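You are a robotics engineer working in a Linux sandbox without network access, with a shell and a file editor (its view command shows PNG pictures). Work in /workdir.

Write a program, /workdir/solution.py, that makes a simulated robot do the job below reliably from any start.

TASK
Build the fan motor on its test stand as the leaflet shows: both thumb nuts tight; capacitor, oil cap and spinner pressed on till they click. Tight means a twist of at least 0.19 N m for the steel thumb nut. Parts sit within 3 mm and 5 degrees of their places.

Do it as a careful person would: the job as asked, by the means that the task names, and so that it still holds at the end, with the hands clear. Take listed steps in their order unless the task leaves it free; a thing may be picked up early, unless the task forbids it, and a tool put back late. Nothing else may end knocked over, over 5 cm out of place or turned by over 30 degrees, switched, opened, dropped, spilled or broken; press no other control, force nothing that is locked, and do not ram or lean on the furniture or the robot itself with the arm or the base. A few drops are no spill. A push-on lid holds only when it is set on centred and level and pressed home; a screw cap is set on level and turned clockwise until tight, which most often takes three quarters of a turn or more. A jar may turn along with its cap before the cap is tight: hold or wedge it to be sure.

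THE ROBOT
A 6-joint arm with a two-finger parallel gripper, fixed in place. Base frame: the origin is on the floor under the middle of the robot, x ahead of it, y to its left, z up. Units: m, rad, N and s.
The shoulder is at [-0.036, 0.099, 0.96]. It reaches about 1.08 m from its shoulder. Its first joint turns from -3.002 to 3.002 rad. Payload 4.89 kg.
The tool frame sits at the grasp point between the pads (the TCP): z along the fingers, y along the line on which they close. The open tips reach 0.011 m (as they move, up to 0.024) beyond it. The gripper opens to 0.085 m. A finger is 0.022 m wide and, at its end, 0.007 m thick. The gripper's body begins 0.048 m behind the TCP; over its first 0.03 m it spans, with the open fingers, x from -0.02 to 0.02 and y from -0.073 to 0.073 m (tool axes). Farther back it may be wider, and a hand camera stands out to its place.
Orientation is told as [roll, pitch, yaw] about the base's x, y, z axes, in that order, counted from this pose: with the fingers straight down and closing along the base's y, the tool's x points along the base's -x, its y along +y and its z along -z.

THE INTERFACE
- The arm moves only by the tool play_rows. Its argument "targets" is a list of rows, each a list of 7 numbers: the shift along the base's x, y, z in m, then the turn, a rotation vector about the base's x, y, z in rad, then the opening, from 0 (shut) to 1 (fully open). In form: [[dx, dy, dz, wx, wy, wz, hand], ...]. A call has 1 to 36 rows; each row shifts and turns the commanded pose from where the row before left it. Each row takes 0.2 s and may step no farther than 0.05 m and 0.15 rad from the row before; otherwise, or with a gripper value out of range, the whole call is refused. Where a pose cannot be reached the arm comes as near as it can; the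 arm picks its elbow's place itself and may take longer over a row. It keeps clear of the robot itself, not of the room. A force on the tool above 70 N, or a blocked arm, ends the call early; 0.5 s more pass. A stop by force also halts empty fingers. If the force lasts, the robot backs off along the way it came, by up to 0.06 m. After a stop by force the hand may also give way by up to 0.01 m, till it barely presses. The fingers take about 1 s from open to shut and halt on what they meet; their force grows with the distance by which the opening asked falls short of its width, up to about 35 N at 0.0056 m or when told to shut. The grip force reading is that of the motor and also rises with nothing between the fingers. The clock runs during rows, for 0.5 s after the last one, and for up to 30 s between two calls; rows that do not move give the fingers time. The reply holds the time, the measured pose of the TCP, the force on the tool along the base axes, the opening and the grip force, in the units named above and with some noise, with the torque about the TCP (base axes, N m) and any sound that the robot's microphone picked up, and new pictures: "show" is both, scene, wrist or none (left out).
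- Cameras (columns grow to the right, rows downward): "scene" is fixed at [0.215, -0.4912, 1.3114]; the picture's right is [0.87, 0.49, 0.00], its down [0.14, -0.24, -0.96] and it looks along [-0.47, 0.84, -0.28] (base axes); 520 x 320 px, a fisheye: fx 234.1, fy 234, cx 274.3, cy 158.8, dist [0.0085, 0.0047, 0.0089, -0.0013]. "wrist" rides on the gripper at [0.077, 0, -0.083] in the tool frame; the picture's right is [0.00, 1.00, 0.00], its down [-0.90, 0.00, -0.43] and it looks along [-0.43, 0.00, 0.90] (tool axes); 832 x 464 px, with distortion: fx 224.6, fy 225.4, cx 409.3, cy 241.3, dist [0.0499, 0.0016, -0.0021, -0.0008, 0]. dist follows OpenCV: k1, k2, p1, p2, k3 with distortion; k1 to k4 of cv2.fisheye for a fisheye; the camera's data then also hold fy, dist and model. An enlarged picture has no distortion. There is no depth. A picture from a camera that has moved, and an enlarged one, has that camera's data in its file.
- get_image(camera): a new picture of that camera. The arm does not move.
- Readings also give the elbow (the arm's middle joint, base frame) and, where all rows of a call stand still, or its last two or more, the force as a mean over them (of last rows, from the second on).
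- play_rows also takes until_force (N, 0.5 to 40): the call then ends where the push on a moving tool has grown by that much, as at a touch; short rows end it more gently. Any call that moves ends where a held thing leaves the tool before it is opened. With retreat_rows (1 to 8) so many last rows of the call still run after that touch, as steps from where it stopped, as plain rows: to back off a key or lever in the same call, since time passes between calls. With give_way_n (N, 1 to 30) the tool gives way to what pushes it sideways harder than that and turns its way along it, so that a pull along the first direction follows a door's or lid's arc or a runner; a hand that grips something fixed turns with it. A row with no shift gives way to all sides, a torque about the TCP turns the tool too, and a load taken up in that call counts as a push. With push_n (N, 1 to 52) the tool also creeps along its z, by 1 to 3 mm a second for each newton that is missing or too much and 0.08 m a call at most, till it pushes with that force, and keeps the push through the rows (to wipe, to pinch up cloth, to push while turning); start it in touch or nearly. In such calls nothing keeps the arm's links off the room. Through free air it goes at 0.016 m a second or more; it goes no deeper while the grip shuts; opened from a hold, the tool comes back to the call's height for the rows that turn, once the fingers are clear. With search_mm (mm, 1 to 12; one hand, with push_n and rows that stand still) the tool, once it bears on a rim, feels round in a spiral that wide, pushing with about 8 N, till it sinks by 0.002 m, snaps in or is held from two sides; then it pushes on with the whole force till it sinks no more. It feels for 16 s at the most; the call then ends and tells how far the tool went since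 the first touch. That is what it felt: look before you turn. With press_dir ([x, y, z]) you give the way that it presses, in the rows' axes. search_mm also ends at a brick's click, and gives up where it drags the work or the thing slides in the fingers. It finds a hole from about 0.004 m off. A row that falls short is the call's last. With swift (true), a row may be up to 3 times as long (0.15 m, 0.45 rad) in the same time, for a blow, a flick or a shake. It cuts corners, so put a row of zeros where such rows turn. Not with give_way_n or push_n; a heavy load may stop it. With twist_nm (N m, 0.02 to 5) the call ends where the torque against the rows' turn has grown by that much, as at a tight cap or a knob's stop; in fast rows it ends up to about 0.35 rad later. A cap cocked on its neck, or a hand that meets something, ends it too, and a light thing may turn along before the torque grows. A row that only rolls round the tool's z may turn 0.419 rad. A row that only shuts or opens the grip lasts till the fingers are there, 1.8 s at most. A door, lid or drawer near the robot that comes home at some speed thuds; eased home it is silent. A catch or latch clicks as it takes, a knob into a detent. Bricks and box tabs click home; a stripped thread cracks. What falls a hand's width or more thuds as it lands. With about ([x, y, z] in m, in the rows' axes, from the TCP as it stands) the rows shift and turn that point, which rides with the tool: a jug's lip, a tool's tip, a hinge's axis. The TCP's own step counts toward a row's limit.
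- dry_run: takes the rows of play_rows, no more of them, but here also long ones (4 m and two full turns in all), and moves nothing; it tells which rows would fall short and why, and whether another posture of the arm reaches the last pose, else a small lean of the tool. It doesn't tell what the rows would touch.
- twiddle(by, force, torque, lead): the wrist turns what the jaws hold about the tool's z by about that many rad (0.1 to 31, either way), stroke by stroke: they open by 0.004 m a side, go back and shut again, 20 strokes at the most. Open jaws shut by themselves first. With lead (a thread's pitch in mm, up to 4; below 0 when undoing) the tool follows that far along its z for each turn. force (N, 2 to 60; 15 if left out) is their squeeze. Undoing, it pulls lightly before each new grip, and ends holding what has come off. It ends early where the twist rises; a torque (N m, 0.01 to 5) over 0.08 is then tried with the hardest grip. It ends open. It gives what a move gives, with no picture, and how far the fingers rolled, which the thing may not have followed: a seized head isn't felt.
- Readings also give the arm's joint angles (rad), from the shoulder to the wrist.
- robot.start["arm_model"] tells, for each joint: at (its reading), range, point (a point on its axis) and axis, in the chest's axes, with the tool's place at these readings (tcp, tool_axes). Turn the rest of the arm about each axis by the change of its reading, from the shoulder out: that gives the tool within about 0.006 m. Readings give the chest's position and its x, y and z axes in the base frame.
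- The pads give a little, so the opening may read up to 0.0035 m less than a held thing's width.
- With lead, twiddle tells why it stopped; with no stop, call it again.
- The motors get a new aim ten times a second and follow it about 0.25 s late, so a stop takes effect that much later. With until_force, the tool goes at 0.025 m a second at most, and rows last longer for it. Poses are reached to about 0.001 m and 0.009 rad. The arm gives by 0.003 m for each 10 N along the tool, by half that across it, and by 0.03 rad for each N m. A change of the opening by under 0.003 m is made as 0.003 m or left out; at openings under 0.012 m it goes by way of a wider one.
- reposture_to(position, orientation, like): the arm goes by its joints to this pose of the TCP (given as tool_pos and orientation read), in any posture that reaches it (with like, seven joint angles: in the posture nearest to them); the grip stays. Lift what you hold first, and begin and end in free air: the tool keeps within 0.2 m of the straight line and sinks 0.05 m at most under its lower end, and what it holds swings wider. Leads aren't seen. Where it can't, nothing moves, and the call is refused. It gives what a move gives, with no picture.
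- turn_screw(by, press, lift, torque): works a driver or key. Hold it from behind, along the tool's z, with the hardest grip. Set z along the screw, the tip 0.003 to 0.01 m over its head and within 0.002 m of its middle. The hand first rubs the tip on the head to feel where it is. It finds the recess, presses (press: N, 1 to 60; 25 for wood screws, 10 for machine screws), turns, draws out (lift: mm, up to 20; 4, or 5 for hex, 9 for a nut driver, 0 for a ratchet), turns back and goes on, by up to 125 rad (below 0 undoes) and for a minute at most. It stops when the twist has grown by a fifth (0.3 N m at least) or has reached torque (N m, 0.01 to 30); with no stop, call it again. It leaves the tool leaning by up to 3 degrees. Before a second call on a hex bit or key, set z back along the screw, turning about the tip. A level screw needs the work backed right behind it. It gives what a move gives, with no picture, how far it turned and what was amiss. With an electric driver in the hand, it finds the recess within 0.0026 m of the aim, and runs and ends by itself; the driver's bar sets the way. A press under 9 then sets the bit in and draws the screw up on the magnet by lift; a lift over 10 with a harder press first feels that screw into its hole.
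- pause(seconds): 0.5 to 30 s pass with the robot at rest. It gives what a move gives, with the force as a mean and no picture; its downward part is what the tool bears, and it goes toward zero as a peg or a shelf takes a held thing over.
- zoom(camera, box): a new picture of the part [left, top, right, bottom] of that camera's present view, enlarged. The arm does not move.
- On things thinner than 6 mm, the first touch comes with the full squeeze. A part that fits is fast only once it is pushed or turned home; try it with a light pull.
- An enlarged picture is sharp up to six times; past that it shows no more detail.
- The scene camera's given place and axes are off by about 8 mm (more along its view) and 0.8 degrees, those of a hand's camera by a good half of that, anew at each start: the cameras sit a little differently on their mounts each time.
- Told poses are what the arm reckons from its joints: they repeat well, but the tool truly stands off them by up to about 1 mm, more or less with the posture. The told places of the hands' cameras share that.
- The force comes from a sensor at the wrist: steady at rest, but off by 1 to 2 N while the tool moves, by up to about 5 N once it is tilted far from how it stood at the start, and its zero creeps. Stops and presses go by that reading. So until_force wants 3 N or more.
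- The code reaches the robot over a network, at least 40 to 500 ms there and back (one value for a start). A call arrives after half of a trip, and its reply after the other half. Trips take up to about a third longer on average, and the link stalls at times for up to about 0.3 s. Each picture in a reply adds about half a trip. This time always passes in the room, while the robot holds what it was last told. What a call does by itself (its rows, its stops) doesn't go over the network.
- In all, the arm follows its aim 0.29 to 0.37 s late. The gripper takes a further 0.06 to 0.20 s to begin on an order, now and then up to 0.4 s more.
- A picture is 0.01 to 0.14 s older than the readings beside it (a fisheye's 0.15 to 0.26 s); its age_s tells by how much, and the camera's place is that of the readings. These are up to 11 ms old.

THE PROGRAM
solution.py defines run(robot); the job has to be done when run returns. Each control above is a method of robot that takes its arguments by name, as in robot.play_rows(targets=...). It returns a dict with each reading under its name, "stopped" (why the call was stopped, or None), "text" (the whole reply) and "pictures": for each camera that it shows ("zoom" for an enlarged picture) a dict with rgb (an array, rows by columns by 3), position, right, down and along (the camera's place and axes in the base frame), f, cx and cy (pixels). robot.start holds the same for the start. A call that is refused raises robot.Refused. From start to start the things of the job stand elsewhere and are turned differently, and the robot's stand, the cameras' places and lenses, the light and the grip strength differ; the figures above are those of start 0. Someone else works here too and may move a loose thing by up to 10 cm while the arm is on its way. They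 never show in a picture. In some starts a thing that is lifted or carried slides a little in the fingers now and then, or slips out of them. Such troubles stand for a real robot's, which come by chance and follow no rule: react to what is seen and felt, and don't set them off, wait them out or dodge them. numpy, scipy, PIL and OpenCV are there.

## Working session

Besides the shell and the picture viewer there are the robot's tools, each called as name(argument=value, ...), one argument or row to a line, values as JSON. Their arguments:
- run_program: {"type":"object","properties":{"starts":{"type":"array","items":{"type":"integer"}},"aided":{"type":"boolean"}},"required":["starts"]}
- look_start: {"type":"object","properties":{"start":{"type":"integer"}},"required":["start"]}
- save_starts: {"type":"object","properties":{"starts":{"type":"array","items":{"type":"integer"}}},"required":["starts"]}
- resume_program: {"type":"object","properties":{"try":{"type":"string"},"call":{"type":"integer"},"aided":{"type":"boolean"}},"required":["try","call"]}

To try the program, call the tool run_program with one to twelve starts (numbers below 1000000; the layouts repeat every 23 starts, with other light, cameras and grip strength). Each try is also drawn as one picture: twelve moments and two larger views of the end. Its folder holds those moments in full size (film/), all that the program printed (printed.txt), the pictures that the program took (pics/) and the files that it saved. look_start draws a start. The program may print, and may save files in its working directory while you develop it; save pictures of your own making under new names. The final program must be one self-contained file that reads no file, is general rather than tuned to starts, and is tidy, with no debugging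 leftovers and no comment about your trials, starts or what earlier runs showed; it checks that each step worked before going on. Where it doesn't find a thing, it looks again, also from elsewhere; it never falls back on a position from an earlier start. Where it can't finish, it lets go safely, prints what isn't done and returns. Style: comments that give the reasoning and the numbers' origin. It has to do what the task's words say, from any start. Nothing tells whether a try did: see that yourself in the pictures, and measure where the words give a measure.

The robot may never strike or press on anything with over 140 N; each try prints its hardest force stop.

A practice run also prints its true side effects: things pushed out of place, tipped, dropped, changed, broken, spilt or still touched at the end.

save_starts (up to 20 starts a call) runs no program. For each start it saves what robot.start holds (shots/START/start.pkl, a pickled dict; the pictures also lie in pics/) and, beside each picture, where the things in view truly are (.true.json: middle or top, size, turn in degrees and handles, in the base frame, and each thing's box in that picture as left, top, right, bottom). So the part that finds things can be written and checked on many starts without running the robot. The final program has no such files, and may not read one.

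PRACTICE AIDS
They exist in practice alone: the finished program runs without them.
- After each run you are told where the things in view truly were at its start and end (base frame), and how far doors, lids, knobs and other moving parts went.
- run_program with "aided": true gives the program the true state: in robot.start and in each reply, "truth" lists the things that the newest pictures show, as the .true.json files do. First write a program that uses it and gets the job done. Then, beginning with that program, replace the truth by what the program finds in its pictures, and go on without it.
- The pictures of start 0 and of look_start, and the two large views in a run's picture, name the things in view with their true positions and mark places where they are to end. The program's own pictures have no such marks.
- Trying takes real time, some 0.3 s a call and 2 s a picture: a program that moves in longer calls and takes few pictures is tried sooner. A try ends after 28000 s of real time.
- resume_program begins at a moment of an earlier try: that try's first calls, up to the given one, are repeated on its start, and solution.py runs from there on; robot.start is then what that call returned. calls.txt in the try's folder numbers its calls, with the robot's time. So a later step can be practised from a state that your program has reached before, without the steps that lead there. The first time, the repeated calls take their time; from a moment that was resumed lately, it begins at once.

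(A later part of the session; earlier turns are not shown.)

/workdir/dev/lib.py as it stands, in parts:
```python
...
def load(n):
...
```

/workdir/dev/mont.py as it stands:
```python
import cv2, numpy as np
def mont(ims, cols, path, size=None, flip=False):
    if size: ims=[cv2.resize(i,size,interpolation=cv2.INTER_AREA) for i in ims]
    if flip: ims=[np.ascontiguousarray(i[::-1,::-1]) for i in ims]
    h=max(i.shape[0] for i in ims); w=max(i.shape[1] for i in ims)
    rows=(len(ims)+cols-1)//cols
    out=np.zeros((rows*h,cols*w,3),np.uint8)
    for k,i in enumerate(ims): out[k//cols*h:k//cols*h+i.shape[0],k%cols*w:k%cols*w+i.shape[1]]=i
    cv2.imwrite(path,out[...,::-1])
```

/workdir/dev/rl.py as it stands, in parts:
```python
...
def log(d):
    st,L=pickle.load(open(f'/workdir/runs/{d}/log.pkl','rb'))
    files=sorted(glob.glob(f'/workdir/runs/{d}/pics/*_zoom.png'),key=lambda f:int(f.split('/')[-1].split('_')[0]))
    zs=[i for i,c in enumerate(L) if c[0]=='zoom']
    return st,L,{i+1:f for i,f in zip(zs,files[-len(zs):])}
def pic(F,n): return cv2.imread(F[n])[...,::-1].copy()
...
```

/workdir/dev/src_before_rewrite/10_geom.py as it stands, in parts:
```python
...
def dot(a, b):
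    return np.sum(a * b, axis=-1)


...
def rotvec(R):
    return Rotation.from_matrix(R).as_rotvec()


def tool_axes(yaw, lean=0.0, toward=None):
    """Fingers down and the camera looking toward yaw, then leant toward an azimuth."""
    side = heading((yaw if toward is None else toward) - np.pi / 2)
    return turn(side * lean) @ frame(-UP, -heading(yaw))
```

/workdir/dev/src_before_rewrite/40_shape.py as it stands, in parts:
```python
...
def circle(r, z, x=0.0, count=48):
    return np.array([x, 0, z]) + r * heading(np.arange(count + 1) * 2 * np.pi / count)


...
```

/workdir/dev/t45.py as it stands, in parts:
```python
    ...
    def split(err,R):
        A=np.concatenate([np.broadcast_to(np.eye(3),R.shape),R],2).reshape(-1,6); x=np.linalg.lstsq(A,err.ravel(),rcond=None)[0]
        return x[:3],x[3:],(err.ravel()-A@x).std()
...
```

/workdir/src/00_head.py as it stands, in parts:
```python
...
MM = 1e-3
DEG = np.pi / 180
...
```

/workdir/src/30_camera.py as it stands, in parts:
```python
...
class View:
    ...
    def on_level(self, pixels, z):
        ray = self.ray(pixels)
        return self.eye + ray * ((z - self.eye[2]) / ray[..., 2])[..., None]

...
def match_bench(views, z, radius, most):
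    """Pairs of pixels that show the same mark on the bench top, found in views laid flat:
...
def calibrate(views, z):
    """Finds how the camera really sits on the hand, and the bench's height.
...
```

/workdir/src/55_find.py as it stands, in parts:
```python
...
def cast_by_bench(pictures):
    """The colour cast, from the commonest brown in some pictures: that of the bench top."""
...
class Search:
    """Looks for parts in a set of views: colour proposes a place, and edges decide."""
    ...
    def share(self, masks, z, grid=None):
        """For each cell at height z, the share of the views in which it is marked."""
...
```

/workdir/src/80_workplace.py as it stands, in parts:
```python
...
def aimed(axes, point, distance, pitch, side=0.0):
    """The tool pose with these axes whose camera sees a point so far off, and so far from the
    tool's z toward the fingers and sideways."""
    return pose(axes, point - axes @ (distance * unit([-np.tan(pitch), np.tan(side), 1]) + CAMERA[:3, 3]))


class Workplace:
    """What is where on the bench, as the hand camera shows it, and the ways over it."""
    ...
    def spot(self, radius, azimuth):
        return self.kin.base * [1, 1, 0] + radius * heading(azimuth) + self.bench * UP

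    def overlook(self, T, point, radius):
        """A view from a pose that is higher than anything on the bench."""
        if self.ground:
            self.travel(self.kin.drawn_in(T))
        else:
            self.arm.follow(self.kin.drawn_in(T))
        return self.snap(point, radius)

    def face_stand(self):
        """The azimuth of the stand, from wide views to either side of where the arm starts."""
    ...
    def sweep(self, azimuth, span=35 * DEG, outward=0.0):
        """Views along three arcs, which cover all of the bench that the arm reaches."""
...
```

```bash
cd /workdir; cat src/90_build.py; cat dev/wrap.py; cat tr.sh
```

```text
# ------------------------------------------------------------------- building

DOWN = [0.0, 0.0, -1.0]
TIGHT = 0.22    # N m: the 0.19 asked for, and the noise of the wrist's sensor


class Builder:
    """Fits the parts, one step at a time."""

    def __init__(self, robot):
        self.work = Workplace(robot)
        self.arm, self.carrier = self.work.arm, Carrier(self.work)

    def feel(self, rest):
        """Rubs the part round a spiral with a push of 4 N, till it sinks or is held from the side;
        tells whether it did. rest is the force that the wrist reads in free air."""
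        arm, start = self.arm, self.arm.tool[:3, 3]
        # Steps and turns are 0.5 mm apart, the play of the closest fits, out to 3 mm.
        sweep = np.sqrt(4 * np.pi * np.arange(111))
        steps = np.diff(0.5 * MM * sweep[:, None] / (2 * np.pi) * heading(sweep), axis=0)
        for lot in np.split(steps, 22):
            arm.play([arm.row(step) for step in lot], push_n=float(max(4 + rest[2], 1)), press_dir=DOWN)
            self.carrier.check()
            if start[2] - arm.tool[2, 3] > 1.2 * MM or np.linalg.norm((arm.force - rest)[:2]) > 5:
                return True
        return False

    def sink(self, goal, height, rest):
        """Lowers the part to a height above its goal, feeling for the way where it meets a rim.
        Tells whether it got there."""
        def left():
            return (self.carrier.part - goal)[2, 3] - height

        arm, searches = self.arm, 0
        while left() > 2.5 * MM:
            before = left()
            aside = (arm.force - rest) * [1, 1, 0]
            if np.linalg.norm(aside) > 2.5:
                arm.play([arm.row(aside / STIFFNESS)])
            arm.lower(before + 1 * MM, 3.5)
            self.carrier.check()
            if before - left() < 1 * MM:
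                searches += 1
                if searches > 4 or not self.feel(rest):
                    return False
        return True

    def beside(self, kind, home):
        """How far beside a place the top of the uppermost fitted part of a kind was seen:
        the play of all the fits below it adds up to a millimetre and more."""
        tops = [at(thing.pose, kind.shape.height * UP) for thing in self.work.things
                if thing.fitted and thing.kind is kind]
        return (max(tops, key=lambda top: top[2]) - home[:3, 3]) * [1, 1, 0] if tops else np.zeros(3)

    def insert(self, step, goal):
        """Threads the part on and lets go of it."""
        arm, work, carrier = self.arm, self.work, self.carrier
        home = work.stand.pose @ step.place
        entry = step.rise - (goal - home)[2, 3]
        above = pose(p=self.beside(ROTOR if step.on_shaft else step.guide, home) + entry * UP) @ goal
        goal = pose(p=self.beside(step.guide, home)) @ goal
        if not carrier.bring(shift(z=0.012) @ above):
            raise Mishap(f"{step.kind.name}: it cannot be made out between the fingers")
        carrier.thing.pose = carrier.part
        T, support = work.fit_stand([work.snap(at(work.stand.pose, 0.03 * UP), 0.11)])
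        if support < 0.35 * STAND.clear or np.linalg.norm((T - work.stand.pose)[:3, 3]) > 2 * MM:
            carrier.put_away()
            work.inspect()
            raise Mishap("the test stand is not where it was")
        # The joints stick by up to 0.5 mm; the second approach takes out what the first leaves.
        for clearance in (0.008, 0.004):
            carrier.carry([shift(z=clearance) @ above @ inv(carrier.held)], 0.002, until_force=4)
        # A catch begins to resist up to 3 mm above home.
        rest, floor = arm.force, 3 * MM * step.clicks
        if not self.sink(goal, max(entry - 0.012, floor), rest) and (carrier.part - above)[2, 3] > -3 * MM:
            arm.nudge(0.012 * UP)
            raise Mishap(f"{step.kind.name}: it does not go on")
        if np.linalg.norm((goal - above)[:2, 3]) > 0.4 * MM:
            # Once it is over the end of the shaft, the part draws the shaft upright.
            arm.nudge((goal - carrier.part)[:3, 3] * [1, 1, 0])
        if self.sink(goal, floor, rest):
            if step.clicks:
                self.push_home((carrier.part - goal)[2, 3], (12, 30))
            else:
                arm.lower(max((carrier.part - goal)[2, 3] + 1 * MM, 0.5 * MM), 3.5)
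        carrier.let_go()

    def push_home(self, depth, forces):
        """Pushes down ever harder until something clicks."""
        arm, clicks, floor = self.arm, self.arm.clicks, self.arm.tool[2, 3] - depth
        for force in forces:
            if arm.clicks == clicks:
                arm.lower(max(arm.tool[2, 3] - floor, 0) + force / STIFFNESS + 2 * MM, force)

    def press(self, thing, height, forces):
        """Presses a part down by a height with the finger tips, 12 mm apart: astride stud or shaft."""
        arm, work = self.arm, self.work
        # A leaning hand presses with the lower edge of its tips, 11 mm from their middle.
        tips = [pose(turn([0, np.pi + lean, 0])) @ shift(11 * MM * np.sign(lean), 0, -tip_reach(0))
                for lean in np.arange(-40, 41, 10) * DEG]
        tops = thing.pose @ spin(np.arange(24) * 15 * DEG) @ shift(z=thing.kind.shape.height)
        poses = (tops[:, None] @ np.array(tips)).reshape(-1, 4, 4)
        # Room is judged with the fingers a little wider, as they need no margin toward the shaft.
        cost = work.terrain(thing).rate(shift(z=-height) @ poses, hand_of(16, 16).lots, height + 0.02)
        if np.isfinite(cost).any():
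            work.travel(shift(z=0.01) @ poses[cost.argmin()], 12 * MM)
            arm.lower(0.012, 3.5)
            self.push_home(height, forces)
            arm.nudge(0.02 * UP)

    def stroke(self, nut, home):
        """The tool poses of the best clockwise stroke that shaft, stack and reach leave room for.

        The nut's rim has twelve flats and closing pads turn it to the nearest, so a stroke is
        a whole number of flats, in four rows each.
        """
        grasps, costs = (v[:480] for v in NUT_GRIP.grasps)
        poses = home @ spin(-np.arange(48) * 7.5 * DEG)[:, None] @ grasps
        rates = self.work.terrain(nut).rate(poses, NUT_GRIP.hand.lots, 0.02) + costs
        strokes = []
        for count in (5, 9, 13, 17):
            worst = np.max([np.roll(rates, -k, 0) for k in range(count)], 0) + 40 / count
            first, k = np.unravel_index(worst.argmin(), worst.shape)
            strokes.append((worst[first, k], np.roll(poses[:, k], -first, 0)[:count]))
        cost, poses = min(strokes, key=lambda stroke: stroke[0])
        if not np.isfinite(cost):
            raise Trouble("there is no room to turn the thumb nut")
        return poses

    def screw(self, nut, step, height):
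        """Runs a nut down from a height until it stops three strokes in a row with the twist asked for."""
        arm, stops = self.arm, 0
        poses = self.stroke(nut, self.work.stand.pose @ step.place)
        self.work.travel(shift(z=0.025) @ poses[0], NUT_GRIP.opening)
        arm.follow(poses[0], step=0.004, until_force=6)
        # The thread's pitch is 1 mm; three turns more leave room for strokes that slip.
        for _ in range(int((height / MM + 3) * 48 / (len(poses) - 1))):
            free = arm.force
            arm.grip(NUT_GRIP.shut)
            pull = arm.force - free
            if abs(arm.width - NUT_GRIP.width) > 3 * MM:
                break
            stops += 1
            if arm.play(arm.rows(poses[1:], poses[0]), twist_nm=TIGHT):
                stops = 0
            else:
                # The rest of the stroke turns it on as far as the pads hold, to about 0.3 N m.
                reached = np.linalg.norm(poses - arm.tool, axis=(1, 2)).argmin()
                arm.play(arm.rows(poses[min(reached + 1, len(poses) - 1):]))
            pull += arm.force
            arm.grip(NUT_GRIP.opening)
            if stops == 3:
                break
            # The stud's pull on the shut fingers tells which way the stroke is off centre.
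            centred = pose(p=0.4 * (pull - arm.force) * [1, 1, 0] / STIFFNESS) @ poses
            arm.play(arm.rows(centred[-2::-1], arm.tool if stops else poses[-1]) + [arm.row()])
            poses = centred
        arm.grip(NUT_GRIP.opening)
        arm.nudge(0.025 * UP)
        return stops == 3

    def seat(self, thing, step):
        """Looks at the motor. Tells how far above its place a part sits, or None if it is
        beside the place, askew or not to be seen."""
        kind, work = thing.kind, self.work
        views = work.inspect(step.place[2, 3])
        homes = work.stand.pose @ step.place @ (spin(np.arange(24) * 15 * DEG) if kind is FAN else likenesses(kind))
        home = min(homes, key=lambda T: angle(T[:3, 0], thing.pose[:3, 0]))
        hiding = screens(home[:3, 3], 0.06, work.others(thing))

        def on_axis(views):
            starts = home @ pose(p=np.outer(np.arange(0, step.turns + 4 * MM, 3 * MM), UP))
            fits = [work.fit_rotor(views, thing)] if kind is ROTOR else [Thing(kind, *fit_edges(
                kind.shape, T, views, 3 * MM, play_of(kind.shape, T, T[:3, 3], 2 * MM * np.eye(3), 2 * DEG * np.eye(3)),
                hiding)) for T in starts]
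            return max(fits, key=lambda fit: fit.support)

        best = on_axis(views)
        if best.support < 0.8 * kind.clear:
            views = work.look(at(home, kind.core + step.rise / 3 * UP), kind.shape.radius + 0.015 + step.rise / 2,
                              0.22, 3, thing)
            best, search = on_axis(views), Search(views, work.bench, work.cast, work.others(thing), sought=kind)
            for height in np.arange(0, step.rise + 0.01, 0.01):
                rival = search.match(kind, at(home, kind.core + height * UP), [(0, 45 * DEG)], views)
                if rival and rival.support > max(best.support + 0.05, 0.7 * kind.clear):
                    best = rival
        if best.support < 0.55 * kind.clear:
            return None
        thing.pose, thing.support = best.pose, best.support
        off = inv(home) @ best.pose
        askew = max(angle(off[:3, 2], UP), np.arcsin(abs(off[1, 0])) if kind.folds == 2 else 0)
        return off[2, 3] if np.hypot(*off[:2, 3]) < 3.5 * MM and askew < 6 * DEG else None

    def finish(self, thing, step, clicks):
        """Screws or presses home a part that lies at its place, and checks it. Tells whether it
        is home; if not, it has to be taken anew. clicks is their count before the step."""
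        tight = False
        for tries in range(3):
            height, clicked = self.seat(thing, step), step.clicks and self.arm.clicks > clicks
            if height is None or height > step.turns + 0.02:
                break
            if step.turns:
                if tight and height < 1.2 * MM:
                    return True
                tight = self.screw(thing, step, max(height, 0))
            elif abs(height) < (2 if clicked or not step.clicks else 1.2 * (tries == 2)) * MM:
                return True
            elif step.clicks or not step.kind.folds and tries == 0:
                self.press(thing, max(height, 0), (12, 30, 40) if step.clicks else (6,))
            else:
                break
        if tight or clicked:
            raise Trouble(f"the {step.kind.name} is fast, but not seen at its place")
        return False

    def planned(self, thing, step, shunned=()):
        work = self.work
        return plan(work.terrain(thing), thing, step.goals(work.stand.pose), step.rise - step.turns + 0.008, shunned)

    def choose(self, step):
        """The loose part that is easiest to fit in a step."""
        def effort(thing):
            move, arrives = self.planned(thing, step)
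            return move.cost + 10 * (not arrives) if move else np.inf

        loose = self.work.loose(step.kind) or [self.work.seek(step.kind)]
        return min(loose, key=effort) if len(loose) > 1 else loose[0]

    def convey(self, thing, step, shunned):
        """Takes a part to its place, or to a stopover on the way. A grasp that fails is shunned."""
        move, arrives = self.planned(thing, step, shunned)
        if move is None:
            raise Trouble(f"the {step.kind.name} cannot be gripped where it lies")
        try:
            self.carrier.take(thing, move)
            if arrives:
                self.insert(step, move.goal)
            else:
                self.carrier.set_down(move.goal)
        except Mishap:
            shunned.append(move.pick)
            raise

    def fit(self, step):
        """Does one step. Every round starts from what is seen, so it also mends what went wrong
        in the round before; even a part that slipped out may have fallen into its place."""
        thing, shunned, clicks = self.choose(step), [], self.arm.clicks
        for _ in range(10):
            try:
                self.carrier.put_away()
                place = at(self.work.stand.pose, step.place[:3, 3])
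                if np.linalg.norm((thing.centre - place)[:2]) < 0.05 and self.finish(thing, step, clicks):
                    thing.fitted = True
                    return
                thing = self.work.track(thing)
                self.convey(thing, step, shunned)
            except Mishap as mishap:
                print(f"{mishap}; trying again")
        raise Trouble(f"the {step.kind.name} could not be fitted")

    def withdraw(self):
        """Puts down what the hand holds and takes it well clear of the work."""
        for _ in range(3):
            with suppress(Mishap):
                self.carrier.put_away()
                azimuth = self.arm.kin.azimuth(self.work.stand.centre)
                self.work.travel(pose(tool_axes(azimuth), self.work.spot(0.55, azimuth) + 0.3 * UP))
                return


def run(robot):
    builder, done = Builder(robot), 0
    try:
        builder.work.survey()
        builder.work.take_stock()
        builder.work.inspect()
        for step in STEPS:
            builder.fit(step)
            done += 1
            print(f"{step.kind.name} fitted")
    except (Trouble, Mishap, robot.Refused) as trouble:
        print(f"stopped: {trouble}. Not done: " + ", ".join(step.kind.name for step in STEPS[done:]))
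    if builder.work.ground:
        builder.withdraw()


# ---- dev tracing
import pickle as _pk, time as _tm, traceback as _tb, os as _os, resource as _rs
np.set_printoptions(precision=2, suppress=True, linewidth=220)
_LOG=[]; _T=open('trace.txt','w'); _B=[]; _N0=[0]; _TRUTH=[None]
_NAMES={'test stand':'test stand','capacitor':'capacitor','rubber mount':'mount','red bracket':'red rear','bearing':'sleeve bearing','felt ring':'felt ring','stator':'wound stator','rotor':'cage rotor','spacer':'spacer','silver bracket':'silver front','thumb nut':'thumb nut','oil cap':'oil cap','fan blade':'fan blade','spinner':'spinner'}
def _say(*a): print(*a,file=_T,flush=True)
def _n(): return len(_LOG)+_N0[0]
class _Rec:
    def __init__(s,r): s._r=r; s.start=r.start; s.Refused=r.Refused
    def __getattr__(s,name):
        def call(**kw):
            r=getattr(s._r,name)(**kw); c=dict(r)
            if c.get('pictures'): c['pictures']={k:{a:b for a,b in p.items() if a!='rgb'} for k,p in c['pictures'].items()}
            _LOG.append((name,kw,c)); o={k[:5]:round(v,2) for k,v in kw.items() if k not in('targets','box','camera','press_dir')}
            if name=='zoom': _TRUTH[0]=r.get('truth')
            else:
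                ex=[l[:60] for l in r['text'].split('\n') if l.startswith(('heard','the tool went'))]
                if o.get('until') in (3.5,12,30,40) or 'push_' in o or 'twist' in o or r['stopped'] or ex:
                    b=_B[0]; b.arm.reading,keep=r,b.arm.reading; P=b.arm.tool; b.arm.reading=keep
                    if b.work.stand: P=inv(b.work.stand.pose)@P@(b.carrier.held if b.carrier.held is not None else shift(z=.0244))
                    _say('    #%d t%.0f'%(_n(),r['clock']),*['%s=%g'%kv for kv in o.items()],P[:3,3]/MM,'F',np.array(r['force']),'Tz%.2f w%.1f'%(r['wrist_torque'][2],r['width']/MM),*ex,(r['stopped'] or '')[:70])
            return r
        return call
def _pz(T,S=None):
    if S is not None: T=inv(S)@T
    return '%s tilt%.1f yaw%.1f'%(T[:3,3]/MM,angle(T[:3,2],UP)/DEG,np.arctan2(T[1,0],T[0,0])/DEG)
def _tr(kind,T):
    c=[t for t in _TRUTH[0] or [] if _NAMES[kind.name] in t['name']]
    if not c: return ''
    m=at(T,kind.shape.middle); t=min(c,key=lambda t:np.linalg.norm(t['centre']-m))
    return '| true d%s tilt %s (est %.0f)'%(np.round((t['centre']-m)/MM,1),t.get('tilt'),angle(T[:3,2],UP)/DEG)
def _hook(cls,name,after):
    f=getattr(cls,name)
    def g(s,*a,**k):
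        t=_tm.process_time(); pre=getattr(s,'held',None); pre=None if pre is None else pre.copy(); n=len(_FE)
        try: r=f(s,*a,**k)
        except Exception as e: _say('  #%d %s raised %r'%(_n(),name,e)); raise
        _say('  #%d %s %s cpu%.0f'%(_n(),name,after(s,a,r,pre,_FE[n:]),_tm.process_time()-t)); return r
    setattr(cls,name,g)
_FE=[]; _fe=fit_edges; _ST=[]; _st=stillness
def fit_edges(*a,**k):
    r=_fe(*a,**k); _FE.append(r[1]); return r
def stillness(*a):
    r=_st(*a); _ST.append(r); return r
_hook(Workplace,'survey',lambda s,a,r,p,f:'bench %.4f cast %s\n'%(s.bench,s.cast)+'\n'.join('     %s s%.2f %s'%(t.kind.name,t.support,_pz(t.pose)) for t in s.things))
_hook(Workplace,'confirm',lambda s,a,r,p,f:'%s %s s%.2f %s %s'%(a[0].kind.name,r,a[0].support,_pz(a[0].pose),_tr(a[0].kind,a[0].pose)))
_hook(Workplace,'seek',lambda s,a,r,p,f:a[0].name)
_hook(Workplace,'fit_stand',lambda s,a,r,p,f:'v%d s%.2f %s'%(len(a[0]),r[1],_pz(r[0],s.stand.pose)))
_hook(Workplace,'fit_rotor',lambda s,a,r,p,f:'tip %s s%.2f %s'%(at(inv(s.stand.pose)@r.pose,.12*UP)/MM,r.support,_tr(ROTOR,r.pose)))
_hook(Carrier,'take',lambda s,a,r,p,f:'c%.1f w%.1f/%.1f ff%.0f phi%.0f pick%.0f place%.0f goal %s last look s%.2f'%(a[1].cost,a[1].grip.width/MM,s.arm.width/MM,s.arm.reading['finger_force'],angle(s.held[:3,2],-UP)/DEG,angle(a[1].pick[:3,2],-UP)/DEG,angle(a[1].place[:3,2],-UP)/DEG,_pz(a[1].goal,s.work.stand.pose),f[0]))
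_hook(Carrier,'see_hold',lambda s,a,r,p,f:'%s still%s s%s moved %s %s %s'%(r,'%.2f'%_ST.pop() if _ST else '-','%.2f/%.2f'%(f[0],max(f)) if f else '-',(at(s.held,s.thing.kind.shape.middle)-at(p,s.thing.kind.shape.middle))/MM,rotvec(s.held[:3,:3]@p[:3,:3].T)/DEG,_tr(s.thing.kind,s.part)))
_HOLDS=[]; _sh=Carrier.see_hold
def _sh2(s):
    pre=s.held.copy(); first=s.sight is None; r=_sh(s)
    _HOLDS.append(dict(call=_n(),first=first,pre=pre,post=s.held.copy(),grip=GRIPS.index(s.move.grip),start=s.move.start,ok=r)); _pk.dump(_HOLDS,open('holds.pkl','wb')); return r
Carrier.see_hold=_sh2
_hook(Carrier,'set_down',lambda s,a,r,p,f:_pz(s.thing.pose))
_hook(Builder,'seat',lambda s,a,r,p,f:'%s %s s%.2f %s %s'%(a[0].kind.name,None if r is None else '%.1f'%(r/MM),a[0].support,_pz(a[0].pose,s.work.stand.pose),_tr(a[0].kind,a[0].pose)))
_hook(Builder,'stroke',lambda s,a,r,p,f:'%d deg, lean %.0f'%(7.5*len(r)-7.5,angle(r[0][:3,2],-UP)/DEG))
_hook(Builder,'insert',lambda s,a,r,p,f:'')
_hook(Builder,'screw',lambda s,a,r,p,f:r)
_hook(Builder,'press',lambda s,a,r,p,f:'')
_hook(Builder,'fit',lambda s,a,r,p,f:'DONE %s t%.0f mem%d'%(a[0].kind.name,s.arm.reading['clock'],_rs.getrusage(0).ru_maxrss/1e3))
_KINDS={k.name:k for k in (STAND,*BOARDS,*(k for k,_ in KIT))}
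_fit=Builder.fit
def _f(s,step):
    w=s.work; k=STEPS.index(step); _say('STEP %d %s at call %d'%(k,step.kind.name,_n()))
    if k==0 or not _os.path.exists('ground.pkl'):
        g=w.ground; _pk.dump((g.level,g.grid.__dict__,g.bare,g.top),open('ground.pkl','wb'))
    _pk.dump(dict(call=_n(),step=k,opening=s.arm.opening,things=[(t.kind.name,t.pose,t.support,t.fitted) for t in w.things],
        work={a:getattr(w,a) for a in('biases','mount_error','bench','cast')},lens=dict(w.lens,rgb=w.lens['rgb'].shape)),open('state%d.pkl'%k,'wb'))
    return _fit(s,step)
Builder.fit=_f
_init=Builder.__init__
def _i(s,r): _init(s,r); _B.append(s)
Builder.__init__=_i
def _restore(robot,d,k):
    st=_pk.load(open(f'{d}/state{k}.pkl','rb')); robot.start=dict(robot.start,pictures={'wrist':dict(st['lens'],rgb=np.zeros(st['lens']['rgb'],np.uint8))})
    b=Builder(robot); w=b.work; w.__dict__.update(st['work']); b.arm.opening=st['opening']; _N0[0]=st['call']
    for nm,T,su,fi in st['things']: t=Thing(_KINDS[nm],T,su); t.fitted=fi; w.things.append(t)
    w.stand=w.things[0]; g=w.ground=Ground.__new__(Ground); g.grid=Grid.__new__(Grid)
    g.level,g.grid.__dict__,g.bare,g.top=_pk.load(open(f'{d}/ground.pkl','rb'))
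    return b
_run=run
def run(robot):
    try:
        if robot.start['clock']>1:
            d,k,*last=open('/workdir/dev/resume.txt').read().split(); b=_restore(_Rec(robot),'/workdir/runs/'+d,int(k))
            try:
                for step in STEPS[int(k):int(last[0])+1 if last else None]: b.fit(step)
            except (Trouble,Mishap) as e: print('stopped',e)
            b.withdraw()
        else: _run(_Rec(robot))
    except Exception: _say(_tb.format_exc()); raise
    finally: _pk.dump((dict(robot.start),_LOG),open('log.pkl','wb'))
#!/bin/bash
# usage: tr.sh rundir [fromstep [tostep]]  (compact trace)
python3 - "$@" <<'PY'
import sys,re
L=open('/workdir/runs/%s/trace.txt'%sys.argv[1]).read().split('\n')
a=int(sys.argv[2]) if len(sys.argv)>2 else -1; b=int(sys.argv[3]) if len(sys.argv)>3 else 99
step=-1; out=[]
for l in L:
    if l.startswith('STEP'): step=int(l.split()[1])
    if not a<=step<=b or re.match(r'     [a-z]',l): continue
    l=re.sub(r' +',' ',l); l=re.sub(r'stopped in row (\d+): the force on the tool changed.*',r'T\1',l); l=re.sub(r'stopped in row (\d+): the torque grew.*',r'TWIST\1',l)
    l=re.sub(r' cpu\d$','',l).replace('[ ','[').replace(' ]',']').replace('until=','u').replace('| true d','|').replace('see_hold True','hold')
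    if 'u3.5' in l and not re.search(r'T\d+$',l) or re.search(r'insert *$',l): continue
    if 'fit_stand' in l and float(l.split()[3][1:])>.5 and max(abs(float(v)) for v in l.split('[')[1].split(']')[0].split())<.7: continue
    if 'hold still0' in l and 's- ' in l and ('tilt' not in l or abs(float(l.split('tilt ')[1].split()[0])-float(l.split('est ')[1][:-1].split(')')[0]))<2.5): continue
    k='P' if 'push_' in l else 'W' if 'twist=' in l and 'TWIST' not in l else None
    if k and len(out)>1 and out[-1][0]==k and out[-2][0]==k: out[-1]=(k,l,out[-1][2]+1)
    else: out.append((k,l,2))
for k,l,n in out: print(l[:170]+(' (x%d)'%n if n>2 else ''))
PY
```

```bash
cd /workdir; cat dev/st.py dev/rl.py; cat dev/t10.py; cat runs/024_start2/trace.txt | head; cat runs/024_start2/printed.txt; ls runs/024_start2 runs/024_start2/pics | head -70
```

```text
from draw import *
import rl
def state(d,k):
    st=pickle.load(open(f'/workdir/runs/{d}/state{k}.pkl','rb'))
    st['things']=[Thing(BYNAME[a],T,s) for a,T,s,f in st['things']]; return st
_c={}
def view(d,n,st):
    if d not in _c: _c[d]=rl.log(d)
    s,L,F=_c[d]; z=L[n-1][2]; r=dict([c[2] for c in L[:n] if c[0]!='zoom'][-1],pictures=z['pictures'],truth=z.get('truth'))
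    told=told_pose(r['pictures']['zoom']); gap=round(r['width']/MM)
    if 'biases' in st['work']: offset,skew=np.mean(st['work']['biases'],0); told=pose(turn(-skew)@told[:3,:3],told[:3,3]-offset)
    tool=told@inv(CAMERA)
    v=View(dict(r['pictures']['zoom'],rgb=rl.pic(F,n)),told,st['work']['mount_error'],[(hand_of(gap,gap).fingers,tool)]); v.tool=tool; v.truth=r.get('truth'); v.width=r['width']
    return v
def crop(v,items,c,r,size=600,scr=()):
    k=size/2/(r*v.scale(c)); o=v.project(c)-size/2/k
    im=cv2.warpAffine(v.rgb,k*np.c_[np.eye(2),-o],(size,size),flags=cv2.INTER_CUBIC)
    for (shape,T),col in zip(items,[(0,255,0),(0,120,255),(255,0,255),(255,255,0)]*4):
        for p in (v.project(apply(T,visible_edges(v,shape,T,scr)[0]))-o)*k: cv2.circle(im,tuple(np.int32(p*16)),20,col,-1,cv2.LINE_AA,4)
    return im
"""run logs"""
import pickle,glob,cv2,numpy as np
def log(d):
    st,L=pickle.load(open(f'/workdir/runs/{d}/log.pkl','rb'))
    files=sorted(glob.glob(f'/workdir/runs/{d}/pics/*_zoom.png'),key=lambda f:int(f.split('/')[-1].split('_')[0]))
    zs=[i for i,c in enumerate(L) if c[0]=='zoom']
    return st,L,{i+1:f for i,f in zip(zs,files[-len(zs):])}
def pic(F,n): return cv2.imread(F[n])[...,::-1].copy()
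if __name__=='__main__':
    import sys; sys.path.insert(0,'/workdir/dev'); from mont import mont
    st,L,F=log(sys.argv[1]); ns=[int(a) for a in sys.argv[2:]]
    ims=[pic(F,n) for n in ns]; print([i.shape for i in ims])
    mont(ims,2 if len(ims)<=6 else 3,'/tmp/m.png',(760,424) if len(ims)<=6 else (560,312))
from draw import *
import lib
lib.DEBUG='-v' in sys.argv
bp=pickle.load(open('dev/boards.pkl','rb'))
for n in [int(a) for a in sys.argv[1:] if a!='-v']:
    d=load(n); vs=d['survey']; fits=pickle.load(open(f'dev/cal/fit{n}.pkl','rb')); t0=time.time(); rep=[]
    S=Search(vs,d['z'],cast_by_bench([v.rgb for v in vs])); S.complete([(STAND,1)]); c2=cast_by_stand(vs,S.known[0].pose)
    S=Search(vs,d['z'],c2,S.known); S.complete([(b,1) for b in BOARDS]); t1=time.time(); S.complete(KIT); known=S.known
    for K,cnt in KIT:
        if sum(t.kind is K for t in known)<cnt: rep.append('MISSING '+K.name)
    for K,T,t in [(kind_of(t['name']),T,t) for nm,T,s,t in fits]+[(BOARDS[k],bp[n,k],None) for k in (0,1)]:
        c=[th for th in known if th.kind is K]
        if not c: rep.append('no '+K.name); continue
        th=min(c,key=lambda th:np.linalg.norm(th.centre-at(T,K.core))); e=np.linalg.norm(th.centre-at(T,K.core))/MM; a=angle(T[:3,2-2*K.fixed],th.pose[:3,2-2*K.fixed])/DEG
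        if K.reversible: a=min(a,180-a)
        if K is SPINNER: a=abs(angle(th.pose[:3,2],UP)/DEG-t['tilt']); e=max(0,e-4)
        if e>2 or a>4: rep.append('%s e%.1f a%.0f s%.2f'%(K.name,e,a,th.support))
    print(n,'t',round(t1-t0),round(time.time()-t1),' '.join('%s%d'%(t.kind.name.split()[-1][:3],100*t.support) for t in known if t.support<t.kind.clear+.03),rep,flush=True)
    pickle.dump((c2,[(t.kind.name,t.pose,t.support) for t in known]),open(f'dev/cal/found{n}.pkl','wb'))
  #50 survey raised Trouble('the test stand was not recognised')
stopped: the test stand was not recognised. Not done: capacitor, rubber mount, rubber mount, red bracket, bearing, felt ring, stator, rotor, spacer, silver bracket, thumb nut, thumb nut, bearing, felt ring, oil cap, fan blade, spinner
runs/024_start2:
calls.txt
film
film.png
log.pkl
pics
printed.txt
solution.py
trace.txt

runs/024_start2/pics:
000_scene.json
000_scene.png
000_wrist.json
000_wrist.png
002_zoom.json
002_zoom.png
005_zoom.json
005_zoom.png
007_zoom.json
007_zoom.png
010_zoom.json
010_zoom.png
012_zoom.json
012_zoom.png
015_zoom.json
015_zoom.png
017_zoom.json
017_zoom.png
019_zoom.json
019_zoom.png
022_zoom.json
022_zoom.png
024_zoom.json
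024_zoom.png
027_zoom.json
027_zoom.png
029_zoom.json
029_zoom.png
031_zoom.json
031_zoom.png
034_zoom.json
034_zoom.png
036_zoom.json
036_zoom.png
039_zoom.json
039_zoom.png
041_zoom.json
041_zoom.png
043_zoom.json
043_zoom.png
046_zoom.json
046_zoom.png
049_zoom.json
049_zoom.png
051_zoom.json
051_zoom.png
054_zoom.json
054_zoom.png
056_zoom.json
056_zoom.png
059_zoom.json
059_zoom.png
061_zoom.json
061_zoom.png
```

```bash
cd /workdir/dev; cat draw.py | head -40; cat lib.py | head -30; cat > sv.py <<'EOF'
"""replay a run's survey offline"""
from draw import *
import rl
class Replay:
    def __init__(s,d):
        s.start,s.L,s.F=rl.log(d); s.k=0; s.Refused=Exception
    def __getattr__(s,name):
        def call(**kw):
            nm,k2,r=s.L[s.k]; s.k+=1
            assert nm==name,(nm,name,s.k)
            if name=='zoom': r=dict(r,pictures={'zoom':dict(r['pictures']['zoom'],rgb=rl.pic(s.F,s.k))})
            return r
        return call
def survey_views(d):
    w=Workplace(Replay(d))
    azimuth=w.face_stand()
    views, point = w.sweep(azimuth), w.spot(0.71, azimuth)
    for yaw, lean, toward in ((100, 0, 0), (55, 35, 55), (0, -15, 0), (0, 35, 0), (-55, 35, -55), (-100, 0, 0)):
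        axes = tool_axes(azimuth + yaw * DEG, lean * DEG, azimuth + toward * DEG)
        views.append(w.overlook(aimed(axes, point, 0.33 if lean > 0 else 0.31, 5 * DEG), point, 0.135))
    w.mount_error, w.bench = calibrate(views, w.bench)
    return w,views
if __name__=='__main__':
    from mont import mont
    w,views=survey_views(sys.argv[1]); print(w.bench,w.mount_error[:3,3]/MM,rotvec(w.mount_error[:3,:3]))
    cast=cast_by_bench([v.rgb for v in views]); print(cast)
    S=Search(views,w.bench,cast)
    agreed = S.share([S.paint[view]['slate'] for view in views], S.bench + 0.01)
    cv2.imwrite('/tmp/a.png',np.uint8(255*agreed[::-1]))
    mont([v.rgb for v in views[-6:]],3,'/tmp/m.png',(560,312))
    pickle.dump((w.bench,[(v.rgb,v.f,v.centre,v.pose) for v in views]),open('/tmp/sv.pkl','wb'))
EOF
export OMP_NUM_THREADS=1 OPENBLAS_NUM_THREADS=1; time python3 sv.py 024_start2
```

```text
from lib import *
def overlay(view, items, crop=None, size=None, dots=True):
    im=view.rgb.copy(); off=np.zeros(2); k=1
    if crop is not None:
        c=view.project(crop[0]); h=crop[1]*view.scale(crop[0]); k=size/(2*h); off=c-h
        im=cv2.warpAffine(im,np.array([[k,0,-off[0]*k],[0,k,-off[1]*k]]),(size,size),flags=cv2.INTER_CUBIC)
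    for it in items:
        S,T=it[:2]; col=it[2] if len(it)>2 else (0,255,0)
        _,px,_,ln=outline_in(view,T,*visible_edges(view,S,T))
        for u in (px[ln>0]-off)*k: cv2.circle(im,tuple(np.round(u*16).astype(int)),14,col,-1,cv2.LINE_AA,4)
    return np.ascontiguousarray(im[::-1,::-1])
def label(im,t,y=16):
    cv2.putText(im,t,(3,y),0,.5,(0,0,0),3); cv2.putText(im,t,(3,y),0,.5,(255,255,255),1); return im
def fit_dims(make,dims,free,obs,reaches=(3,2,1.5,1,.7,.5,.5,.5)):
    """obs: list of [T, views]; joint fit of poses and dims"""
    dims=dict(dims)
    for rc in reaches:
        S=make(**dims); Ss=[make(**dict(dims,**{f:dims[f]+1e-3})) for f in free]
        n=len(free); H=np.eye(n)*1e-2; g=np.zeros(n)
        for o in obs:
            o[0]=T=fit_edges(S,o[0],o[1],rc*MM,rounds=3)[0] if rc<=1 else o[0]
            Js=[];rs=[];ws=[]
            c=at(T,S.middle)
            for v in o[1]:
                P,px,nr,ln=outline_in(v,T,*S.edges(at(inv(T),v.eye))); ok=ln>.3
                if ok.sum()<8: continue
                sc=v.scale(c); wd=max(rc*MM*sc,2); off,cl=nearest_edge(v,px[ok],nr[ok],int(np.ceil(wd)))
                cols=[]
                for S2 in Ss:
                    p2=outline_in(v,T,*S2.edges(at(inv(T),v.eye)))[1]
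                    cols.append(dot(p2-px,nr)[ok]/1e-3 if p2.shape==px.shape else 0*off)
                flat=(px-v.centre)/v.f; pull=np.c_[nr,-dot(nr,flat)]@v.pose[:3,:3].T*v.scale(P)[:,None]
                Js.append(np.c_[np.array(cols).T,pull[ok]*MM,np.cross(P-c,pull)[ok]*.03]);rs.append(off);ws.append(cl*ln[ok]/sc/MM/(1+(off/(.35*wd))**2))
            J=np.vstack(Js);r=np.concatenate(rs);w=np.concatenate(ws)
            A=(J.T*w)@J; b=(J.T*w)@r; A[n:,n:]+=np.eye(6)*1e-1
            K=np.linalg.inv(A[n:,n:]); H+=A[:n,:n]-A[:n,n:]@K@A[n:,:n]; g+=b[:n]-A[:n,n:]@K@b[n:]
            o[2:]=[(K,A[n:,:n],b[n:],c)]
        x=np.linalg.solve(H,g)
        for f,e in zip(free,x): dims[f]+=e
        for o in obs:
import glob, pickle, time, sys, os
sys.path.insert(0,'/workdir/dev')
from mont import mont
for _f in sorted(glob.glob('/workdir/src/*.py')): exec(compile(open(_f).read(), _f, 'exec'))
np.set_printoptions(precision=4, suppress=True, linewidth=170)
def load(n):
    d=pickle.load(open(glob.glob(f'/workdir/runs/01[01]_start{n}/log.pkl')[0],'rb'))
    for l in d['log']:
        l['pic']['rgb']=cv2.imdecode(np.frombuffer(l['pic']['rgb'],np.uint8),1)
    cal=f'/workdir/dev/cal/{n}.pkl'
    c=pickle.load(open(cal,'rb')) if os.path.exists(cal) else None
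    for l in d['log'][1:]: l['view']=View(l['pic'],told_pose(l['pic']),c[0] if c else np.eye(4))
    d['survey']=[l['view'] for l in d['log'] if l['tag'] in('survey','cal')]
    if c:
        for v,p in zip(d['survey'],c[2]): v.pose=p
        d['z']=c[1]; d['mount']=c[0]
    th={}
    for l in [d['start']]+d['log']:
        for t in l['truth'] or []: th[t['name'],tuple(t['centre'])]=t
    d['things']=list(th.values())
    return d
TRUE={'motor test stand':STAND,'run capacitor':CAPACITOR,'rubber mount':MOUNT,'red rear':REAR,'sleeve bearing':BEARING,'felt ring':FELT,'wound stator':STATOR,'cage rotor':ROTOR,'yellow spacer':SPACER,'silver front':FRONT,'thumb nut':NUT,'oil cap':CAP,'fan blade':FAN,'spinner':SPINNER}
def kind_of(name):
    for k,v in TRUE.items():
        if k in name: return v
def seeing(views,c,r=0.01): return [v for v in views if v.shows(v.project(np.array(c)),r*v.scale(np.array(c)))]
DEBUG=False
BYNAME={k.name:k for k in TRUE.values()}
def known_of(n):
    cast,f=pickle.load(open(f'/workdir/dev/cal/found{n}.pkl','rb')); k=[Thing(BYNAME[a],T,s) for a,T,s in f if s>.8*BYNAME[a].clear or a=='rotor']
0.7664983123983039 [-3.5522  5.2031 -0.1588] [-0.0015 -0.0074 -0.0084]
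[0.1108 0.2211]
real	0m19.798s
user	0m19.161s
sys	0m0.836s
```

View /tmp/m.png

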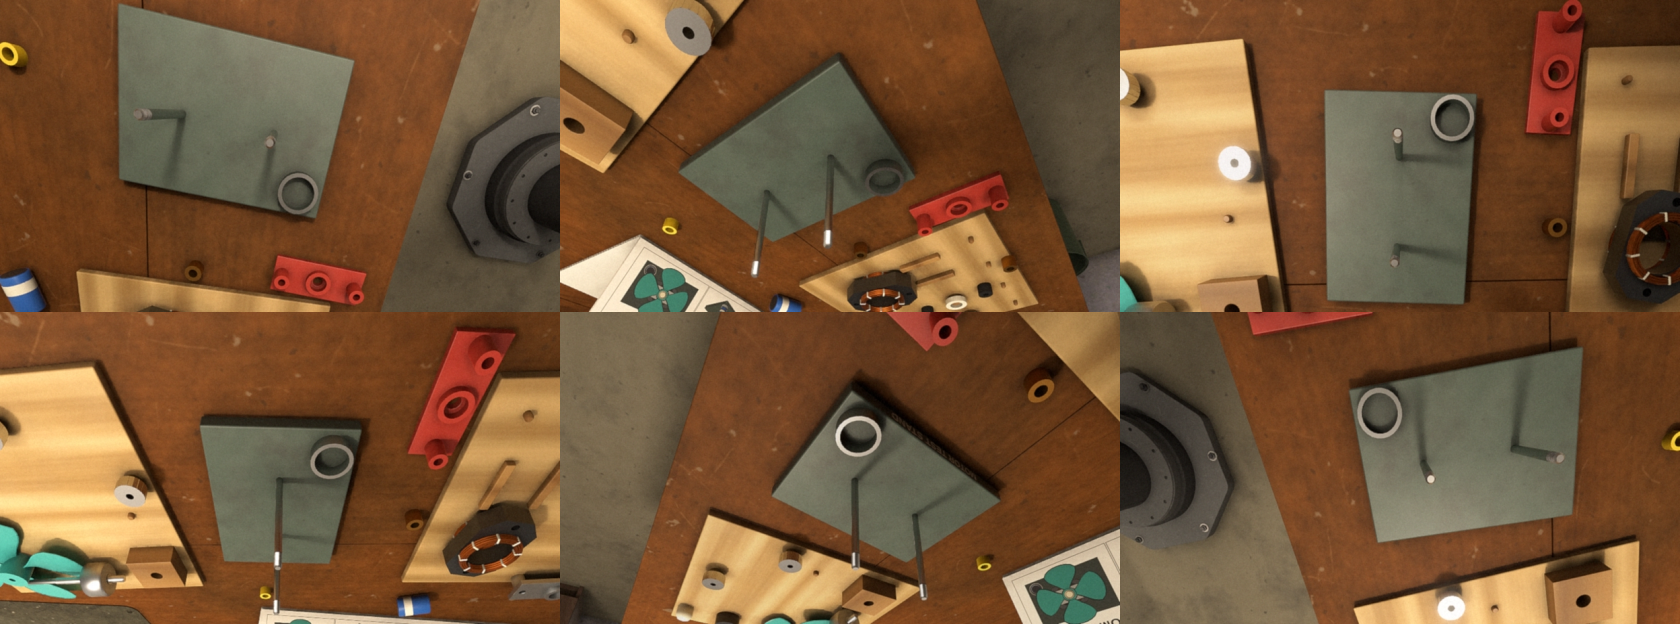

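View /tmp/a.png

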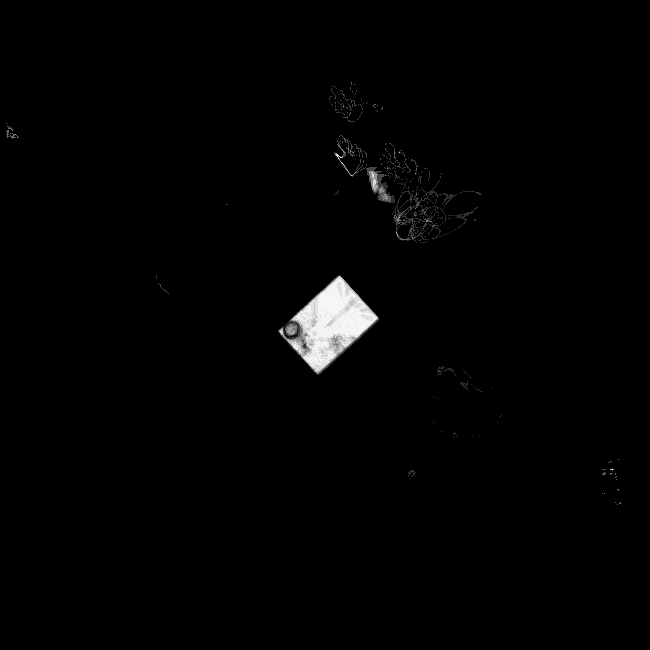

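```bash
cd /workdir/dev; cat > t40.py <<'EOF'
from sv import *
import glob
for n in range(23):
    c=pickle.load(open(f'cal/{n}.pkl','rb')); print(n,'%.4f'%c[1],c[0][:3,3]/MM,rotvec(c[0][:3,:3])*1e3)
for d in sorted(glob.glob('../runs/02[34]*')):
    print(d,open(d+'/trace.txt').readline()[:60])
w,views=survey_views('024_start2')
c=pickle.load(open(f'cal/2.pkl','rb'))
for v in views: v.pose=v.told@c[0]
import matplotlib; matplotlib.use('Agg'); import matplotlib.pyplot as plt
fig,ax=plt.subplots(1,2,figsize=(16,8))
for a,(z,rad,most) in zip(ax,((.76,24,16),(.76,3,40))):
    pairs=match_bench(views,z,rad*MM,most); P=[]
    for i,j,here,there in pairs:
        a0,a1=views[i].on_level(here,.76),views[i].on_level(here,.77); b0,b1=views[j].on_level(there,.76),views[j].on_level(there,.77)
        d0=(a0-b0)[:,:2]; d1=(a1-b1)[:,:2]-d0; k=-dot(d0,d1)/dot(d1,d1)
        P+=list(np.c_[a0[:,:2],10*k,np.linalg.norm(d0+k[:,None]*d1,axis=1)/MM])
    P=np.array(P); print(len(P),np.histogram(P[:,2],np.arange(-5,20,2))[0])
    s=a.scatter(P[:,0],P[:,1],c=P[:,2],vmin=-3,vmax=15,s=8,cmap='jet'); a.set_aspect(1)
plt.colorbar(s); plt.savefig('/tmp/a.png',dpi=80)
EOF
export OMP_NUM_THREADS=1 OPENBLAS_NUM_THREADS=1; time python3 t40.py
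```

```text
0 0.7607 [-3.6153  2.1471 -1.3704] [ 4.1077 -9.6182  4.3568]
1 0.7607 [-2.9265  2.3805 -4.3582] [4.2632 3.6857 3.8195]
2 0.7609 [-2.9264  4.8533 -0.6253] [-3.2096 -8.3293 -9.8325]
3 0.7606 [ 1.7118 -3.442   3.0257] [ 0.3332  6.0262 -2.8199]
4 0.7600 [-3.8551  4.5241 -6.3336] [-3.707  -2.6271  2.8404]
5 0.7608 [-3.9222  4.8285  4.5109] [7.5866 2.3034 0.8191]
6 0.7608 [2.5837 2.0325 5.9617] [-3.9575  0.7805 -7.3767]
7 0.7606 [ -2.0971   2.1822 -11.3263] [ 2.0219 -3.1955  6.2909]
8 0.7608 [ 4.4167 -3.0008  2.6608] [ 0.976  -0.8549  0.1105]
9 0.7604 [ 0.3812 -0.5061 -7.7869] [ 2.4462  0.8237 -3.8406]
10 0.7598 [-2.4822 -2.909   5.2342] [-3.0821 -6.0579  3.1905]
11 0.7598 [-0.1374 -5.4234  1.7881] [ 5.2929  3.2228 -9.0563]
12 0.7600 [ 1.2091 -2.4236 -0.352 ] [ 6.2613 -3.8908  1.3175]
13 0.7604 [-2.2227 -5.6318  2.7457] [-4.5783 -3.5743  5.1956]
14 0.7606 [-1.9646  1.8756 -6.8535] [8.3412 0.6191 1.2386]
15 0.7608 [ 2.9275 -2.1407 -4.6961] [-2.0088 -0.3695  1.4242]
16 0.7611 [-4.2691 -5.2817  8.9614] [ 2.3927  5.5389 -9.7733]
17 0.7608 [-1.3832 -7.9178  7.7958] [ 2.5033 -7.5273  2.9891]
18 0.7604 [-2.8655 -7.3705 -0.2768] [ 3.6525 -2.2339 -1.4925]
19 0.7609 [ 1.124   1.5149 10.4653] [ 9.652  -8.1399  0.7825]
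20 0.7599 [-1.6632  0.2785  0.5933] [-12.2536  -1.5111   3.3988]
21 0.7607 [-2.0904  1.4696  1.5256] [-3.8919 -1.4364 -4.5613]
22 0.7608 [-4.4645 -1.9241  3.8876] [-13.4666   6.2876  10.8567]
../runs/023_start0   #50 survey bench 0.7606 cast [0.04 0.1 ]

../runs/023_start1   #50 survey bench 0.7607 cast [0.06 0.18]

../runs/023_start15   #50 survey bench 0.7606 cast [0.06 0.14]

../runs/023_start4   #50 survey bench 0.7603 cast [0.08 0.21]

../runs/024_start1   #50 survey bench 0.7602 cast [0.06 0.18]

../runs/024_start19   #50 survey bench 0.7604 cast [0.07 0.16]

../runs/024_start2   #50 survey raised Trouble('the test stand was not recognis
../runs/024_start3   #50 survey bench 0.7597 cast [0.09 0.15]

../runs/024_start5   #50 survey bench 0.7603 cast [0.08 0.13]
Traceback (most recent call last):
  File "/workdir/dev/t40.py", line 10, in <module>
    import matplotlib; matplotlib.use('Agg'); import matplotlib.pyplot as plt
    ^^^^^^^^^^^^^^^^^
ModuleNotFoundError: No module named 'matplotlib'

real	0m16.143s
user	0m16.129s
sys	0m0.316s
```

```bash
cd /workdir/dev; cat > t40.py <<'EOF'
from sv import *
import glob
w,views=survey_views(sys.argv[1]); print(w.bench)
n=int(sys.argv[1].split('start')[1])
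c=pickle.load(open(f'cal/{n}.pkl','rb'))
for v in views: v.pose=v.told@c[0]
ims=[]
for (z,rad,most) in ((.76,24,16),(.76,3,40)):
    pairs=match_bench(views,z,rad*MM,most); P=[]
    for i,j,here,there in pairs:
        a0,a1=views[i].on_level(here,.76),views[i].on_level(here,.77); b0,b1=views[j].on_level(there,.76),views[j].on_level(there,.77)
        d0=(a0-b0)[:,:2]; d1=(a1-b1)[:,:2]-d0; k=-dot(d0,d1)/dot(d1,d1)
        P+=list(np.c_[a0[:,:2],10*k,np.linalg.norm(d0+k[:,None]*d1,axis=1)/MM])
    P=np.array(P); print(len(P),np.histogram(P[:,2],np.arange(-5,20,2))[0])
    im=np.full((800,800,3),255,np.uint8); m=np.median(P[:,:2],0)
    col=cv2.applyColorMap(np.uint8(np.clip((P[:,2]+3)/18,0,1)*255)[:,None],cv2.COLORMAP_JET)[:,0]
    for p,c_ in zip(P,col): cv2.circle(im,(int(400+(p[0]-m[0])*700),int(400-(p[1]-m[1])*700)),3,[int(v) for v in c_],-1)
    ims.append(im)
cv2.imwrite('/tmp/a.png',np.hstack(ims))
EOF
export OMP_NUM_THREADS=1 OPENBLAS_NUM_THREADS=1; time python3 t40.py 024_start2
```

```text
0.7664983123983039
1326 [  7  16 283 114  52  89  88 105 109 124  40  15]
1529 [  5  37 748 336 120  78  59  36  34  28  15   5]
real	0m30.599s
user	0m30.660s
sys	0m0.492s
```

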